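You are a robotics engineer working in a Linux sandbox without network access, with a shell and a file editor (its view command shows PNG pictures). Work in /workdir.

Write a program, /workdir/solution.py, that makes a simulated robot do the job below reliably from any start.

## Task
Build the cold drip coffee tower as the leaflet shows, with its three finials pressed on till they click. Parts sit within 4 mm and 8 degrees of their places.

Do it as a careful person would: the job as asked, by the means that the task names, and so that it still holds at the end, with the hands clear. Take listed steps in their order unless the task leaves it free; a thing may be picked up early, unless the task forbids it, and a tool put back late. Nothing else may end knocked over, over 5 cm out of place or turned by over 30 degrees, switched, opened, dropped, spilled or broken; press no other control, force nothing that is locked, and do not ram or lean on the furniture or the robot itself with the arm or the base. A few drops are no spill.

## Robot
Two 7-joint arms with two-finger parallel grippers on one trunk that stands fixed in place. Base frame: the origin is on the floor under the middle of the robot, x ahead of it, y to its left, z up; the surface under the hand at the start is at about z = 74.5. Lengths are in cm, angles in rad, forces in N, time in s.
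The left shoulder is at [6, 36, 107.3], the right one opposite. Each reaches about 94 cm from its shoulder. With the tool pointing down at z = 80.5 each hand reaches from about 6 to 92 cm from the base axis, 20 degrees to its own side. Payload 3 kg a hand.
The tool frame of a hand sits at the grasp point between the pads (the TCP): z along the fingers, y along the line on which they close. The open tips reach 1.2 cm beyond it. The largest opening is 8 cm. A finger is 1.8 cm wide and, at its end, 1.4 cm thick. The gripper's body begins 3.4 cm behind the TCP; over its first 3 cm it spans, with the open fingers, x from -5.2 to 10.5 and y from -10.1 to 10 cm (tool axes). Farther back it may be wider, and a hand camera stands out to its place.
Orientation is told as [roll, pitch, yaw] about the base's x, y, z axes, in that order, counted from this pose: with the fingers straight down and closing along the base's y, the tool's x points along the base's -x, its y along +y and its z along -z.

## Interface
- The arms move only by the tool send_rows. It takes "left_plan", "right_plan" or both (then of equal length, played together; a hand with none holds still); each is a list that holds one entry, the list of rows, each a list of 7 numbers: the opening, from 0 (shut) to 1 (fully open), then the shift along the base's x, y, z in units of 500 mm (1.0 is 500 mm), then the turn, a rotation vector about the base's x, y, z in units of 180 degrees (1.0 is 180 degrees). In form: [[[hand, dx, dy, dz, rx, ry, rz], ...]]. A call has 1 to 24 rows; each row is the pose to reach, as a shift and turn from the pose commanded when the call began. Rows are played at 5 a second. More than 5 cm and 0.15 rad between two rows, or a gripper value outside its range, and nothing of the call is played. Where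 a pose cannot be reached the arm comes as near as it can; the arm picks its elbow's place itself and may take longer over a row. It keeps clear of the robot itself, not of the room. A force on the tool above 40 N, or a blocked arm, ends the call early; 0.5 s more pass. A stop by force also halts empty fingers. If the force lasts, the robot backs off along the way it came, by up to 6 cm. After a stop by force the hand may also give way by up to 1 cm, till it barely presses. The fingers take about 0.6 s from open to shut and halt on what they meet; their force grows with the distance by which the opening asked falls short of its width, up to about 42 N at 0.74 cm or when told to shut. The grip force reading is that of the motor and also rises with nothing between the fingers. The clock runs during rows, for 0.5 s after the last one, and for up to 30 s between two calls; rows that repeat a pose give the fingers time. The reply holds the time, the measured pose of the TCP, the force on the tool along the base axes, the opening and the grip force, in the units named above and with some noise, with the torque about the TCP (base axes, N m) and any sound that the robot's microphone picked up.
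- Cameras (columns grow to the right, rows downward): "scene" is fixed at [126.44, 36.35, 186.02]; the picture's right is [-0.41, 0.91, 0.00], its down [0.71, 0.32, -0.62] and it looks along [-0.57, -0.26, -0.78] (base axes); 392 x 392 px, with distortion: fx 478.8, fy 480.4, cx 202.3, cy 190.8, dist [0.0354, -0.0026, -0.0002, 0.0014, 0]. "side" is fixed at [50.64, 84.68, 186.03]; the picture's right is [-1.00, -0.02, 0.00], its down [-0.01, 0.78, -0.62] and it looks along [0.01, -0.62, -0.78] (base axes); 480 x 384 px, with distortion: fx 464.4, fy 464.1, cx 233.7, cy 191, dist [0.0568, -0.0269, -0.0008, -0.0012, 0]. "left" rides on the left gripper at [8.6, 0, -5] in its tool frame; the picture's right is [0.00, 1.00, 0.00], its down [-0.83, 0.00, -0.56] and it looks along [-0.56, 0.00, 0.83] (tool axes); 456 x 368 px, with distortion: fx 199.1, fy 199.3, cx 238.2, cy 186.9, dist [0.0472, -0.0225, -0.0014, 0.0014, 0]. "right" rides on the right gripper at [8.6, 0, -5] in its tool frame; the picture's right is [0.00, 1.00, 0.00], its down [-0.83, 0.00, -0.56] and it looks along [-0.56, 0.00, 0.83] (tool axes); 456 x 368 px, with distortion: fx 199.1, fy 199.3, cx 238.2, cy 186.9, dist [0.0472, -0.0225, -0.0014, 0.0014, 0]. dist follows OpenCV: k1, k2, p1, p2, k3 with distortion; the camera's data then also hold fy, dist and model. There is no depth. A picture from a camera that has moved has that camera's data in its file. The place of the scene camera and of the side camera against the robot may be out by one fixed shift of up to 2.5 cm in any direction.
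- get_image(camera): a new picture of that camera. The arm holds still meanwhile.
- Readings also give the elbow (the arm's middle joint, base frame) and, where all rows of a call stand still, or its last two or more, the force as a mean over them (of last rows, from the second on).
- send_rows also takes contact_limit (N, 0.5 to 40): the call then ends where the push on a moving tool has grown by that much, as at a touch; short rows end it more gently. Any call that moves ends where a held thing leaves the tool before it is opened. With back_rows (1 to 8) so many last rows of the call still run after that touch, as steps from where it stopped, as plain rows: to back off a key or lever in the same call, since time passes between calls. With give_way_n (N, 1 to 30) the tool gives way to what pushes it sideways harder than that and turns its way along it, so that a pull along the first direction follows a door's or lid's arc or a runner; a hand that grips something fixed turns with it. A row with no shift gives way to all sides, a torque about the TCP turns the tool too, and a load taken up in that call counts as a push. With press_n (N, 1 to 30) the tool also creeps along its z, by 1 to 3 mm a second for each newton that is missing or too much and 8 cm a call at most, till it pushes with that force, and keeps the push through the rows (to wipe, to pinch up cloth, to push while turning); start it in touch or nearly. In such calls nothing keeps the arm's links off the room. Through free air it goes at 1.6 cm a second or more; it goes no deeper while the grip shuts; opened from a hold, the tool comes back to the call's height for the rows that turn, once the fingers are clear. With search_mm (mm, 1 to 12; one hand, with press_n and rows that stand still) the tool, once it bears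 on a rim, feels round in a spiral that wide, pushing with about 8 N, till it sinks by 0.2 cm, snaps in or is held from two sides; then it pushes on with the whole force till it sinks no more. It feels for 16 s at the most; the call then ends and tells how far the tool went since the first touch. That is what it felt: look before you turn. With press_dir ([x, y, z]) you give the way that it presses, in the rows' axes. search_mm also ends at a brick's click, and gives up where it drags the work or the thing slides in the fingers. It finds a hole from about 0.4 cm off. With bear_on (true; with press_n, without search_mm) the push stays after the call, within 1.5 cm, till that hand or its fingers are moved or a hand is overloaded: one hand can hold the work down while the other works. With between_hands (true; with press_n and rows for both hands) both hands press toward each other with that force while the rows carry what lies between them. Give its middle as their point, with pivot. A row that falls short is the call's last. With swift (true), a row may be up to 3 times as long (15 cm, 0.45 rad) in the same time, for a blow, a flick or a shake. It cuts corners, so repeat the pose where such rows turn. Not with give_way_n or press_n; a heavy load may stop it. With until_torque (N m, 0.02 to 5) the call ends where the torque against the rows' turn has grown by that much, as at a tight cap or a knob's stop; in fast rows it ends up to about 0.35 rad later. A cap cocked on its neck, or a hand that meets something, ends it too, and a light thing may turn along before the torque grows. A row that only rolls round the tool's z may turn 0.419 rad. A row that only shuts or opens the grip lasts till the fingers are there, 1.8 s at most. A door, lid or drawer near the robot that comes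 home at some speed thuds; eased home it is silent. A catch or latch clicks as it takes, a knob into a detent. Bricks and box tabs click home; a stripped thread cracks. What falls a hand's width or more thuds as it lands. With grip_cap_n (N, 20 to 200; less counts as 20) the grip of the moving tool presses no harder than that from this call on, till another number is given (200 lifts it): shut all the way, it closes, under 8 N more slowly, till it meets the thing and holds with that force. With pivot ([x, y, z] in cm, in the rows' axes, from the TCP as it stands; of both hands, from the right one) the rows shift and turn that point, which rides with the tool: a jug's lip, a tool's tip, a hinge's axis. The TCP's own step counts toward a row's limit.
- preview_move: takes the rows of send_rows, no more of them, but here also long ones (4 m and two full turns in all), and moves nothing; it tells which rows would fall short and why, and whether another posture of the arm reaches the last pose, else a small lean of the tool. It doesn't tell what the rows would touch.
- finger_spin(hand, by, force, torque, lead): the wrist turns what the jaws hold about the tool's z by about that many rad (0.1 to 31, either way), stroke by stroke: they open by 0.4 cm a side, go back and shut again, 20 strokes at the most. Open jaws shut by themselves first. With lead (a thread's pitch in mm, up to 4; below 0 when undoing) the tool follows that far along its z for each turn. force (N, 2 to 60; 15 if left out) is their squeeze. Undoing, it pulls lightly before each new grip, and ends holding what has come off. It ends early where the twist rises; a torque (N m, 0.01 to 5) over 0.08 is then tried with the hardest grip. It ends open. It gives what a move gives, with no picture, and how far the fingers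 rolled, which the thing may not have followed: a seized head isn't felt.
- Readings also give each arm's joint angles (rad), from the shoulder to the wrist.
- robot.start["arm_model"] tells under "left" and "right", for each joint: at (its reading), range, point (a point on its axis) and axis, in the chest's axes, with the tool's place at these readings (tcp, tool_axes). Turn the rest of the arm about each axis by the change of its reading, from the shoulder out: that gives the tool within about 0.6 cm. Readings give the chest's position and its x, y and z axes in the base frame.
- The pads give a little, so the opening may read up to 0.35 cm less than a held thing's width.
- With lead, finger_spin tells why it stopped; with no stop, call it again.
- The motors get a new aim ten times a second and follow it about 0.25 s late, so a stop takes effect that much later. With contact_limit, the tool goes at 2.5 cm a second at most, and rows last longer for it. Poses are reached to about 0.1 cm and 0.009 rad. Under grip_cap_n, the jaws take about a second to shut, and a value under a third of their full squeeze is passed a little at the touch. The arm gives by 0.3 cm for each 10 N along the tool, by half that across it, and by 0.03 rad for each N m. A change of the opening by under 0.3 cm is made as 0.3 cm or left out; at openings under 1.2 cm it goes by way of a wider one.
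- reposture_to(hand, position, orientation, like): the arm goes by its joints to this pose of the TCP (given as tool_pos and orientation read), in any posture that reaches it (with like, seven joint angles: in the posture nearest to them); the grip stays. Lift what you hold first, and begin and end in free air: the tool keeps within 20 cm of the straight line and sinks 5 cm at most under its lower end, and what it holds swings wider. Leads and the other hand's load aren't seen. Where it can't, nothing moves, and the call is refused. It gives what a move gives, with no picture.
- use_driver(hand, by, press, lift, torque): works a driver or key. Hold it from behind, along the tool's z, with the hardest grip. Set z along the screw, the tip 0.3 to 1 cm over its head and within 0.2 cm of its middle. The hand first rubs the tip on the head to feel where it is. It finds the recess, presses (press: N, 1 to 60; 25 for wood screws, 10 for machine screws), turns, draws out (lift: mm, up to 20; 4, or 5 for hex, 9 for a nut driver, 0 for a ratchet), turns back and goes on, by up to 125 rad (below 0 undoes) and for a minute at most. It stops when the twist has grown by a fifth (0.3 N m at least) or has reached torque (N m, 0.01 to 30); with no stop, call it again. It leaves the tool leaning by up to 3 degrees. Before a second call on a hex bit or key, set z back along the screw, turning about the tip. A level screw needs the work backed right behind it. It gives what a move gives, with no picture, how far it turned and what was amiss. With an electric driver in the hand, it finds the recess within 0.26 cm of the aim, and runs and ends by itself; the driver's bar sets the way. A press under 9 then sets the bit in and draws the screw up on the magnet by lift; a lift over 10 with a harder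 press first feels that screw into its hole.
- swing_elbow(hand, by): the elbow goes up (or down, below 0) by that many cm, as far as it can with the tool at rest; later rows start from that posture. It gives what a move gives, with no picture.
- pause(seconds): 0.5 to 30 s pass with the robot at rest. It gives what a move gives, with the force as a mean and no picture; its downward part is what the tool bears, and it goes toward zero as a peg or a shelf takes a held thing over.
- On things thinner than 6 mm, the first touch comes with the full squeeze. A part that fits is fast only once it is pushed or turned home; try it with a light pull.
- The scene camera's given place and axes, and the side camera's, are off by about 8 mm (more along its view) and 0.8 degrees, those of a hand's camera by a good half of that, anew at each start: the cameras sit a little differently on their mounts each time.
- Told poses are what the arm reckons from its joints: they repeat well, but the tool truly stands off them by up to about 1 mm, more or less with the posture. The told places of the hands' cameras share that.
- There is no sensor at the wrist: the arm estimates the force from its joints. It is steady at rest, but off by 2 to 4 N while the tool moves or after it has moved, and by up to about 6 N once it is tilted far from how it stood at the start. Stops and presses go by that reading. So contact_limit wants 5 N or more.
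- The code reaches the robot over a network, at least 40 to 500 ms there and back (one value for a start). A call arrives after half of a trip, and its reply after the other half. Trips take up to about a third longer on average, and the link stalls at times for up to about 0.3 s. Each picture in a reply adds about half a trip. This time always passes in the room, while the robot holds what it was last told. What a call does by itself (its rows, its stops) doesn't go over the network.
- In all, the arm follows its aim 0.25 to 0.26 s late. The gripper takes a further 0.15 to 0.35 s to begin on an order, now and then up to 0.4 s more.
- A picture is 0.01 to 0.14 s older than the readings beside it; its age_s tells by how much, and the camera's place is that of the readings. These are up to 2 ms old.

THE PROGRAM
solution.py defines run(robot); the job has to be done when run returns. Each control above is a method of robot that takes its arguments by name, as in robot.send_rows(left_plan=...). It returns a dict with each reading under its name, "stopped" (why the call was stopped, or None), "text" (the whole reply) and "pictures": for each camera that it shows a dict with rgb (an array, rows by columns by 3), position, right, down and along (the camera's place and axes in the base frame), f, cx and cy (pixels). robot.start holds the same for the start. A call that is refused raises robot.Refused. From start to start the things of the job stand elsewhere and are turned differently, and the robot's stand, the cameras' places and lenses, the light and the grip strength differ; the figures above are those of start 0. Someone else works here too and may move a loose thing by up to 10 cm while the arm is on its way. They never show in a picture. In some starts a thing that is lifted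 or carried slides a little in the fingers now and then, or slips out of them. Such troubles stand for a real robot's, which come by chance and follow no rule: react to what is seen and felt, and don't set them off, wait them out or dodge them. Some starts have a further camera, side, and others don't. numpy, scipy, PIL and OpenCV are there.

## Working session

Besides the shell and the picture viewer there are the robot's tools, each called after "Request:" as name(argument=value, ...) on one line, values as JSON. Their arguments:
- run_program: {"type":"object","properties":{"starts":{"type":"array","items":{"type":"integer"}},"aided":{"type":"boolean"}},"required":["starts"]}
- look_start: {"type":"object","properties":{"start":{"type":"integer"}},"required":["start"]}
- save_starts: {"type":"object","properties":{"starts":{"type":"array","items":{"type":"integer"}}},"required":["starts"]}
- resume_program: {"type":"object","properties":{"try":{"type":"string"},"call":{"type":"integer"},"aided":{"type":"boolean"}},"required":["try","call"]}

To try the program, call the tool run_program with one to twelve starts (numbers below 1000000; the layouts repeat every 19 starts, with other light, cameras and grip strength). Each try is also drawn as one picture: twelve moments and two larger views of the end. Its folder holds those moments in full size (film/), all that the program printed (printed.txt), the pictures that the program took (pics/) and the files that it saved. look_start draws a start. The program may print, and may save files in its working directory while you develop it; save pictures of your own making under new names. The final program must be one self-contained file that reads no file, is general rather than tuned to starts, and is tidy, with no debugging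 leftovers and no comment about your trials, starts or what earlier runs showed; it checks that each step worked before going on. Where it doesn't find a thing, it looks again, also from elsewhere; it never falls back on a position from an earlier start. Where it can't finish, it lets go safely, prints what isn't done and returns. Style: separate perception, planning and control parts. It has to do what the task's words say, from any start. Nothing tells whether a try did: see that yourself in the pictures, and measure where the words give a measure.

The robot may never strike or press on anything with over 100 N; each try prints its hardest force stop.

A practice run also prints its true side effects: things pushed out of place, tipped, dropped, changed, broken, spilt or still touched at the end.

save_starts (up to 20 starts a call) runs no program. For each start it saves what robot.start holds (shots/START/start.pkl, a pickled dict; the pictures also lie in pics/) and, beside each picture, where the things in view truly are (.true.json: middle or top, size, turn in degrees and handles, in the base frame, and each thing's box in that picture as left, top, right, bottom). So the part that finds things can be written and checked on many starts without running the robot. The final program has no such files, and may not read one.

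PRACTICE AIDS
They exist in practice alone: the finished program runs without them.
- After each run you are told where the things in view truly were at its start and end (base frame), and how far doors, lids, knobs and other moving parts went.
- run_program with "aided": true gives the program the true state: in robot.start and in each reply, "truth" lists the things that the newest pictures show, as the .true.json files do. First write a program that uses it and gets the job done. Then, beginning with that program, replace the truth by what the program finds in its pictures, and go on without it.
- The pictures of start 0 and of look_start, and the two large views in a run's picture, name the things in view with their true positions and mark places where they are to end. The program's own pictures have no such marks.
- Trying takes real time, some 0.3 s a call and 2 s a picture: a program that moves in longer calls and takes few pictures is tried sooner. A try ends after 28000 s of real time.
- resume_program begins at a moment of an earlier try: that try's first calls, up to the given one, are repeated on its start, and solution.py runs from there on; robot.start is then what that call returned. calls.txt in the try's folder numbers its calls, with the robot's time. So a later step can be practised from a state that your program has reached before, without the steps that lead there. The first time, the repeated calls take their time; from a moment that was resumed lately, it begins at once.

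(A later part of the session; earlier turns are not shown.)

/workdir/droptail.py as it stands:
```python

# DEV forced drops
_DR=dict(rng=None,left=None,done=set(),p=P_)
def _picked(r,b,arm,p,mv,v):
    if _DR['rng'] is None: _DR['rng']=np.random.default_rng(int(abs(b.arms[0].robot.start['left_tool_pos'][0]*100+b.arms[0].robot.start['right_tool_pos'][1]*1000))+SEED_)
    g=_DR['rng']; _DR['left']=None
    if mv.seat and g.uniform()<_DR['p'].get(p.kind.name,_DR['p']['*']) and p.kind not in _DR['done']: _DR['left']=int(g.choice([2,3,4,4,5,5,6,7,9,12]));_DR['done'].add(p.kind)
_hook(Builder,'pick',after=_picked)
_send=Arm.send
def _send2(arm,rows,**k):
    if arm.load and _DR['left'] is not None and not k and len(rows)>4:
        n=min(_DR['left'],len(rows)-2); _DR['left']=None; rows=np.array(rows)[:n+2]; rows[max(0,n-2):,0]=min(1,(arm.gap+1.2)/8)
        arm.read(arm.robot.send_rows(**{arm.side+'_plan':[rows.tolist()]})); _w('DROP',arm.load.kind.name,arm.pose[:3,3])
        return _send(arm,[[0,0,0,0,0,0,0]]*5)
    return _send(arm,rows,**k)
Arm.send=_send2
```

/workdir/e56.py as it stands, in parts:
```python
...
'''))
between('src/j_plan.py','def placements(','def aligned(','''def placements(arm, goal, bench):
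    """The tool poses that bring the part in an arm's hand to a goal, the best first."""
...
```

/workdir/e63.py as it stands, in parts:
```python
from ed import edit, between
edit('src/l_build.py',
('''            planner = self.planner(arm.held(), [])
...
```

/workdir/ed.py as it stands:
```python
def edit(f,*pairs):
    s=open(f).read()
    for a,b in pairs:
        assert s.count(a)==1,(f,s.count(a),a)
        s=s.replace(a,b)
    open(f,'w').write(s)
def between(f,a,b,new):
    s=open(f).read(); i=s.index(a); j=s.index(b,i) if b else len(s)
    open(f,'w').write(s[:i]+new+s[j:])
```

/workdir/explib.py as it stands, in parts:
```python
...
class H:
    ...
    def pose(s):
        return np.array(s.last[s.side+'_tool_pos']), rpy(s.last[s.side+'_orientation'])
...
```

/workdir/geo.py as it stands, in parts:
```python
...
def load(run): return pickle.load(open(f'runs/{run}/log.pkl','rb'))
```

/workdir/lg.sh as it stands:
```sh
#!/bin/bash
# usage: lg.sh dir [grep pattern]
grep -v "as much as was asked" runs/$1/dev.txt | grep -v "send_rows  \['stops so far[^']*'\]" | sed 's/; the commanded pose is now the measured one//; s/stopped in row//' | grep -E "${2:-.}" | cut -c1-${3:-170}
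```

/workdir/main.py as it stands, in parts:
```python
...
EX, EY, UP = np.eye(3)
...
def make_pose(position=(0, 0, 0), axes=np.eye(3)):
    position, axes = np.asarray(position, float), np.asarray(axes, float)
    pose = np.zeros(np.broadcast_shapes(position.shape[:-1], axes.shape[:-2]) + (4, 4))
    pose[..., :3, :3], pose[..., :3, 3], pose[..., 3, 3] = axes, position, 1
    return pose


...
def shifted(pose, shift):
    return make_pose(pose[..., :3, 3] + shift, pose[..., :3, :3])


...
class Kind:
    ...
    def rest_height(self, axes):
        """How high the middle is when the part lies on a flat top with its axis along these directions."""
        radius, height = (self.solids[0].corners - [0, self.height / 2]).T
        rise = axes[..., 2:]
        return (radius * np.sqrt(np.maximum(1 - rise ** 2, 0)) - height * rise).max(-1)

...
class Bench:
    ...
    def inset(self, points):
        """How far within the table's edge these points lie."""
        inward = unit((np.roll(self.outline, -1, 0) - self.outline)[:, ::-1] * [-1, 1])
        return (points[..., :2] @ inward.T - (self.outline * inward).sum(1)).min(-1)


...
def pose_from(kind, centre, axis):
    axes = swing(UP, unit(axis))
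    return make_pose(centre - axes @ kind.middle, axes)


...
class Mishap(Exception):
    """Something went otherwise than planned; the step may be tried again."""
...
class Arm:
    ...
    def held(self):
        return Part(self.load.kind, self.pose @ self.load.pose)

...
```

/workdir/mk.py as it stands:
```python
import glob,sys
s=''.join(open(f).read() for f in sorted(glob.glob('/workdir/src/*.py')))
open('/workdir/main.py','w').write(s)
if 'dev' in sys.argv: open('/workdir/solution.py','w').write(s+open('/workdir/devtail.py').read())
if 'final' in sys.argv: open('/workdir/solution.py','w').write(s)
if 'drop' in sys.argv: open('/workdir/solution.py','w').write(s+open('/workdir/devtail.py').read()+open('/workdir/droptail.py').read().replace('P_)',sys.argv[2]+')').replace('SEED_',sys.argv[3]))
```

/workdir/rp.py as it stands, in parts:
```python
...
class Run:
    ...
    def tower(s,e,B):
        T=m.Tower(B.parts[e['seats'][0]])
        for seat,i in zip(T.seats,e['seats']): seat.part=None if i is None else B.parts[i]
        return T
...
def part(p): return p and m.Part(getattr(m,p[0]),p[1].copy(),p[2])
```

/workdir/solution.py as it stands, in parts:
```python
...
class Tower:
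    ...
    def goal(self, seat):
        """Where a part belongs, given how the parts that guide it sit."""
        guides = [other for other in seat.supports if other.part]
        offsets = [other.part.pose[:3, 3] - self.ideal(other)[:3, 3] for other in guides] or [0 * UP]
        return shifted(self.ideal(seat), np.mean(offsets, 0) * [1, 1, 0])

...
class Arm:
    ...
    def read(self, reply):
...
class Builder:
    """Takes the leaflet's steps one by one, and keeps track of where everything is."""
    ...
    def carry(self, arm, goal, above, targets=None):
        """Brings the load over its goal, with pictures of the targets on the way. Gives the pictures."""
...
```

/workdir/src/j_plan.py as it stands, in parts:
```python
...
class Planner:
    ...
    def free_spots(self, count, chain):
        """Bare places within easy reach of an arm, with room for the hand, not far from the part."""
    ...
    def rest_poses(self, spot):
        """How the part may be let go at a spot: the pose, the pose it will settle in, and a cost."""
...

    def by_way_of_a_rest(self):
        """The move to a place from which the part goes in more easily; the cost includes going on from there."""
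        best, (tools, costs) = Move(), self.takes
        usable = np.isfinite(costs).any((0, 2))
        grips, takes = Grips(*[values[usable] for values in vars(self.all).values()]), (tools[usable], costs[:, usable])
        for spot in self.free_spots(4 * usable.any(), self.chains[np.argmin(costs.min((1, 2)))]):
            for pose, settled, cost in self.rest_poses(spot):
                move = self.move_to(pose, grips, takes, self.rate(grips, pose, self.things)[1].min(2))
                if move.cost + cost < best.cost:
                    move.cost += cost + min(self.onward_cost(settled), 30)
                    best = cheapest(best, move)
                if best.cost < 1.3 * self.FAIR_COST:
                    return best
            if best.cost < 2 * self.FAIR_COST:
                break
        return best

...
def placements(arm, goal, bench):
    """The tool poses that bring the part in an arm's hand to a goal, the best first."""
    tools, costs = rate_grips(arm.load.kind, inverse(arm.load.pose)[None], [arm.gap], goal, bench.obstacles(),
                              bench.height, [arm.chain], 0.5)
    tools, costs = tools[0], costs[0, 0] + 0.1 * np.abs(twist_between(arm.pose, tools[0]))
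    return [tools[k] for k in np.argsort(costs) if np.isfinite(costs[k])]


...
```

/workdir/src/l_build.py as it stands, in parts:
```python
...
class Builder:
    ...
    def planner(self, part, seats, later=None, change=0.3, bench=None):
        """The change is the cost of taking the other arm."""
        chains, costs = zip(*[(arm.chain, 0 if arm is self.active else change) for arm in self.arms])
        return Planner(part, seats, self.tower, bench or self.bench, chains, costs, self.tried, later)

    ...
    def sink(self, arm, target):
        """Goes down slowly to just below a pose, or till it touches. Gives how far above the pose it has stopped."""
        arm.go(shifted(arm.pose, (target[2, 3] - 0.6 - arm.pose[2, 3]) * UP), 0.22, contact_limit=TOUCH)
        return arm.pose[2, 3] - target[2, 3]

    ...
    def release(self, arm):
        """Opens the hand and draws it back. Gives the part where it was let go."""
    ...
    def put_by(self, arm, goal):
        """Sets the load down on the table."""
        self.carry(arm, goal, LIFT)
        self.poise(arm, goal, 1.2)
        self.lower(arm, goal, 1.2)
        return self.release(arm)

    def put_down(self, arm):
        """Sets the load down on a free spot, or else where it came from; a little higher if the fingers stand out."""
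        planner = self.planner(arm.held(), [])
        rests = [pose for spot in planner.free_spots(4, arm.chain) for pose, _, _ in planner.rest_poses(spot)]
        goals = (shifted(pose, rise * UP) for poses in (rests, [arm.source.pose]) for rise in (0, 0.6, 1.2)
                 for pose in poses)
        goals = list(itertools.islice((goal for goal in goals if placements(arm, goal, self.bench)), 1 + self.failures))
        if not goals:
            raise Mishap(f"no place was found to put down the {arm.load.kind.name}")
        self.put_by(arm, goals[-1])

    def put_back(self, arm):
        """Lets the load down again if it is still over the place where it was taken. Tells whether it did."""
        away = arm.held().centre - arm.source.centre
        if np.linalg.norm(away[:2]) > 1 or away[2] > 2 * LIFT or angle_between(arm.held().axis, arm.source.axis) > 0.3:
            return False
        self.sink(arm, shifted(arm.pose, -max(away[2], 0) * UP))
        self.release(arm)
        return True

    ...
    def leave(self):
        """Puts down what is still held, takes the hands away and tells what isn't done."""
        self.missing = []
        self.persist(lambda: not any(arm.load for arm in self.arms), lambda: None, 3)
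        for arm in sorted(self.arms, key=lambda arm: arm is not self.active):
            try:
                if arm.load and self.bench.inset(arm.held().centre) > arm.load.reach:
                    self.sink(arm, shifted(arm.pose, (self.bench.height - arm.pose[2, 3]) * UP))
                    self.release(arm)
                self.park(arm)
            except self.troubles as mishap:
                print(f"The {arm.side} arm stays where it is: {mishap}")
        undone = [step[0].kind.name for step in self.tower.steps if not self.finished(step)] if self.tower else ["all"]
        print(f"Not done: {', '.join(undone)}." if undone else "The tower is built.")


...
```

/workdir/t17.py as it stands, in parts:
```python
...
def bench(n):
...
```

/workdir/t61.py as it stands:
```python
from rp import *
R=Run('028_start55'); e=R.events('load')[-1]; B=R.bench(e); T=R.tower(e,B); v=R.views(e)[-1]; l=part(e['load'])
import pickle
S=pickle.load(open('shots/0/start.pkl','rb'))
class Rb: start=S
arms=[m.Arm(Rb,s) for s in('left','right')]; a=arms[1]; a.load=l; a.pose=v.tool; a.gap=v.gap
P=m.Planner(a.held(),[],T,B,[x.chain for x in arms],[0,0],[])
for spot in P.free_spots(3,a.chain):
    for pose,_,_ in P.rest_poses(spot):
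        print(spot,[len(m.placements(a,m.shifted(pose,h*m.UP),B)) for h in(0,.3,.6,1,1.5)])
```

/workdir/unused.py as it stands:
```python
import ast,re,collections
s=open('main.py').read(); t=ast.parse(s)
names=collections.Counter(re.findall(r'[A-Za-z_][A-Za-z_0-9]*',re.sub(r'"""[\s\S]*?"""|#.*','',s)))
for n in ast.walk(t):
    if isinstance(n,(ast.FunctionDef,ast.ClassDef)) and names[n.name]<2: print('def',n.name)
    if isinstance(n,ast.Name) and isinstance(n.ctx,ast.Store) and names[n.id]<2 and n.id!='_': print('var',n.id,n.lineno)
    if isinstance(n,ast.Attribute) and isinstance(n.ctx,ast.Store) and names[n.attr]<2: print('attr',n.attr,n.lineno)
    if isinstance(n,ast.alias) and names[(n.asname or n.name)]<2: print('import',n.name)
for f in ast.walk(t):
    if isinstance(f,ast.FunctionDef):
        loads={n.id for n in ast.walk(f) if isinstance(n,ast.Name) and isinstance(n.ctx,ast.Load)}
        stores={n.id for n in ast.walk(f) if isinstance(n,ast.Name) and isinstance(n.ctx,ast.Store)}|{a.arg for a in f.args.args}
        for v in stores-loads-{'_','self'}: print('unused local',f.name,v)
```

```bash
cd /workdir && export OMP_NUM_THREADS=1; cat > e64.py <<'EOF'
from ed import edit, between
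between('src/l_build.py','    def put_down(self, arm):','    def put_back(self, arm):','''    def put_down(self, arm):
        """Gets rid of the load safely, in another way each time that this has failed."""
        goals = self.planner(arm.held(), []).refuges(arm.chain, arm.source.pose)
        goals = (goal for goal in goals if placements(arm, goal, self.bench))
        goals = list(itertools.islice(goals, max(1, self.failures - 1)))
        if not goals:
            raise Mishap(f"no place was found to put down the {arm.load.kind.name}")
        self.put_by(arm, goals[-1])

''')
edit('src/l_build.py',
('''                if arm.load and self.bench.inset(arm.held().centre) > arm.load.reach:
                    self.sink(arm, shifted(arm.pose, (self.bench.height - arm.pose[2, 3]) * UP))
                    self.release(arm)
''',''))
edit('src/j_plan.py',
('''    def by_way_of_a_rest(self):
''','''    def refuges(self, chain, source):
        """Poses in which a held part may be let go: at rest on a free spot, where it came from, or as it is turned.
        Each comes also a little higher, for fingers that stand out below the part."""
        kind, axis, spots = self.part.kind, self.part.axis, list(self.free_spots(4, chain))
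        at_rest = [pose for spot in spots for pose, _, _ in self.rest_poses(spot)]
        as_turned = [pose_from(kind, spot + kind.rest_height(axis) * UP, axis) for spot in spots]
        for poses in (at_rest, [source], as_turned):
            yield from (shifted(pose, rise * UP) for rise in (0, 0.6, 1.2) for pose in poses)

    def by_way_of_a_rest(self):
'''))
EOF
python e64.py && python mk.py dev && cat >> t61.py <<'EOF'
print([(g[:3,3],len(m.placements(a,g,B))) for g in P.refuges(a.chain,m.make_pose([56.5,-29.2,76.7]))])
EOF
python t61.py | tail -1 | cut -c1-1500; grep -n "" runs/028_start55/calls.txt | sed -n '243,246p;303,308p'
```

```text
[(array([ 51. , -46. ,  74.5]), 0), (array([ 51. , -32. ,  75.5]), 0), (array([ 91. , -46. ,  74.5]), 0), (array([ 89. , -26. ,  74.5]), 0), (array([ 51. , -46. ,  75.1]), 3), (array([ 51. , -32. ,  76.1]), 3), (array([ 91. , -46. ,  75.1]), 0), (array([ 89. , -26. ,  75.1]), 0), (array([ 51. , -46. ,  75.7]), 3), (array([ 51. , -32. ,  76.7]), 3), (array([ 91. , -46. ,  75.7]), 0), (array([ 89. , -26. ,  75.7]), 0), (array([ 56.5, -29.2,  76.7]), 3), (array([ 56.5, -29.2,  77.3]), 3), (array([ 56.5, -29.2,  77.9]), 3), (array([ 51.02, -45.95,  75.55]), 2), (array([ 51.02, -31.95,  76.55]), 3), (array([ 91.02, -45.95,  75.55]), 0), (array([ 89.02, -25.95,  75.55]), 0), (array([ 51.02, -45.95,  76.15]), 2), (array([ 51.02, -31.95,  77.15]), 3), (array([ 91.02, -45.95,  76.15]), 0), (array([ 89.02, -25.95,  76.15]), 0), (array([ 51.02, -45.95,  76.75]), 2), (array([ 51.02, -31.95,  77.75]), 3), (array([ 91.02, -45.95,  76.75]), 0), (array([ 89.02, -25.95,  76.75]), 0)]
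243:243 343.3 s send_rows
244:244 343.6 s preview_move
245:245 349.0 s send_rows
246:246 353.1 s send_rows
303:303 522.1 s send_rows
304:304 523.9 s send_rows
305:305 525.3 s send_rows
306:306 525.4 s get_image
307:307 526.8 s send_rows
308:308 526.9 s get_image
```

```bash
cd /workdir && cat > fusstail.py <<'EOF'

# DEV forced failures of an insertion
_FU=dict(rng=None,done=set())
_ins=Builder.insert
def _ins2(b,arm,seat):
    if _FU['rng'] is None: _FU['rng']=np.random.default_rng(int(abs(arm.robot.start['left_tool_pos'][0]*100+arm.robot.start['right_tool_pos'][1]*1000))+SEED_)
    if seat.kind not in _FU['done'] and _FU['rng'].uniform()<P_:
        _FU['done'].add(seat.kind)
        b.carry(arm,b.tower.goal(seat),seat.entry+2.5); raise Mishap('forced '+seat.kind.name)
    return _ins(b,arm,seat)
Builder.insert=_ins2
EOF
cat >> mk.py <<'EOF'
if 'fuss' in sys.argv: open('/workdir/solution.py','w').write(s+open('/workdir/devtail.py').read()+open('/workdir/fusstail.py').read().replace('P_',sys.argv[2]).replace('SEED_',sys.argv[3]))
EOF
python mk.py dev
```

```text
(no output)
```

Request:
run_program(starts=[55,49], aided=true)

```text
start 55: the program ran to its end; ended at 1059 s after 727 calls; force stops 0; side effects: none; picture: runs/029_start55/film.png
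truly, at the start (base frame, cm): drip tower base middle [57.5, 4.5, 76.3], turned -126.0 degrees; drip carafe middle [63.7, 23.3, 79.3], turned -58.0 degrees; short tower post middle [73.6, 32.6, 81.8], turned -90.0 degrees; long tower post middle [73.0, -13.0, 82.4], turned -90.0 degrees; short tower post middle [73.6, 28.1, 81.8], turned -90.0 degrees; long tower post middle [73.0, -17.5, 82.4], turned -90.0 degrees; short tower post middle [73.5, 23.6, 81.8], turned -90.0 degrees; long tower post middle [73.0, -22.0, 82.4], turned -90.0 degrees; tower deck middle [57.1, 39.9, 77.1], turned -90.0 degrees; tower deck middle [56.5, -29.2, 77.1], turned -90.0 degrees; grounds glass middle [82.2, 49.2, 77.3], turned 119.0 degrees; filter stone middle [51.8, 24.4, 79.1], turned 92.0 degrees; water flask middle [76.7, -36.9, 80.4], turned 159.0 degrees; flask lid middle [64.5, -15.5, 77.0], turned -90.0 degrees; finial middle [58.2, -18.1, 76.5], turned -40.0 degrees; finial middle [52.9, -10.9, 76.5], turned 119.0 degrees
truly, at the end (base frame, cm): drip tower base middle [57.5, 4.5, 76.3], turned -126.0 degrees; drip carafe middle [57.6, 4.5, 80.5], turned -54.0 degrees; short tower post middle [51.9, 1.9, 83.0], turned -51.0 degrees; long tower post middle [62.6, 0.9, 94.9], turned -93.0 degrees; short tower post middle [62.6, 0.9, 83.0], turned -32.0 degrees; long tower post middle [51.9, 2.0, 94.9], turned -57.0 degrees; short tower post middle [58.1, 10.6, 83.0], turned -97.0 degrees; long tower post middle [58.2, 10.6, 94.9], turned -76.0 degrees; tower deck middle [57.6, 4.5, 100.6], turned -126.0 degrees; tower deck middle [57.5, 4.5, 87.6], turned -125.0 degrees; grounds glass middle [57.5, 4.5, 89.8], turned 137.0 degrees; filter stone middle [57.5, 4.5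, 92.0], turned 98.0 degrees; water flask middle [57.5, 4.5, 102.9], turned 157.0 degrees; flask lid middle [57.5, 4.5, 109.5], turned -86.0 degrees; finial middle [51.9, 2.0, 102.1], turned -30.0 degrees; finial middle [62.6, 0.9, 102.1], turned 119.0 degrees
The tower is built.

start 49: the program ran to its end; ended at 1138 s after 773 calls; force stops 0; side effects: none; picture: runs/029_start49/film.png
truly, at the start (base frame, cm): drip tower base middle [54.4, 5.8, 76.3], turned -26.0 degrees; drip carafe middle [59.6, 24.3, 79.3], turned -136.0 degrees; short tower post middle [65.9, 32.5, 81.8], turned -89.0 degrees; long tower post middle [69.7, -13.1, 82.4], turned -91.0 degrees; short tower post middle [66.0, 28.0, 81.8], turned -89.0 degrees; long tower post middle [69.6, -17.6, 82.4], turned -91.0 degrees; short tower post middle [66.1, 23.5, 81.8], turned -89.0 degrees; long tower post middle [69.5, -22.1, 82.4], turned -91.0 degrees; tower deck middle [49.2, 39.3, 77.1], turned -89.0 degrees; tower deck middle [52.8, -29.0, 77.1], turned -91.0 degrees; grounds glass middle [68.2, 47.4, 79.9], turned -125.0 degrees; filter stone middle [46.7, 27.1, 79.1], turned 89.0 degrees; water flask middle [71.4, -40.7, 80.4], turned 97.0 degrees; flask lid middle [61.1, -15.4, 77.0], turned -91.0 degrees; finial middle [39.3, -15.5, 75.5], turned 94.0 degrees; finial middle [54.4, -15.2, 76.5], turned -157.0 degrees
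truly, at the end (base frame, cm): drip tower base middle [54.4, 5.8, 76.3], turned -26.0 degrees; drip carafe middle [54.3, 5.9, 80.5], turned -154.0 degrees; short tower post middle [48.2, 5.3, 83.0], turned -66.0 degrees; long tower post middle [57.9, 0.7, 94.9], turned -97.0 degrees; short tower post middle [57.1, 11.3, 83.0], turned -87.0 degrees; long tower post middle [48.1, 5.4, 94.9], turned -32.0 degrees; short tower post middle [57.9, 0.6, 83.0], turned -94.0 degrees; long tower post middle [57.0, 11.4, 94.9], turned -98.0 degrees; tower deck middle [54.4, 5.8, 100.6], turned -146.0 degrees; tower deck middle [54.4, 5.7, 87.6], turned 94.0 degrees; grounds glass middle [54.4, 5.7, 89.8], turned -141.0 degrees; filter stone middle [54.4, 5.6, 92.0], turned 84.0 degrees; water flask middle [54.3, 5.9, 102.9], turned 100.0 degrees; flask lid middle [54.3, 6.0, 109.5], turned -91.0 degrees; finial middle [57.9, 0.7, 102.1], turned 143.0 degrees; finial middle [48.1, 5.4, 102.1], turned -113.0 degrees
Trying again: the long post slipped out of the right hand
Trying again: the finial slipped out of the right hand
The tower is built.
```

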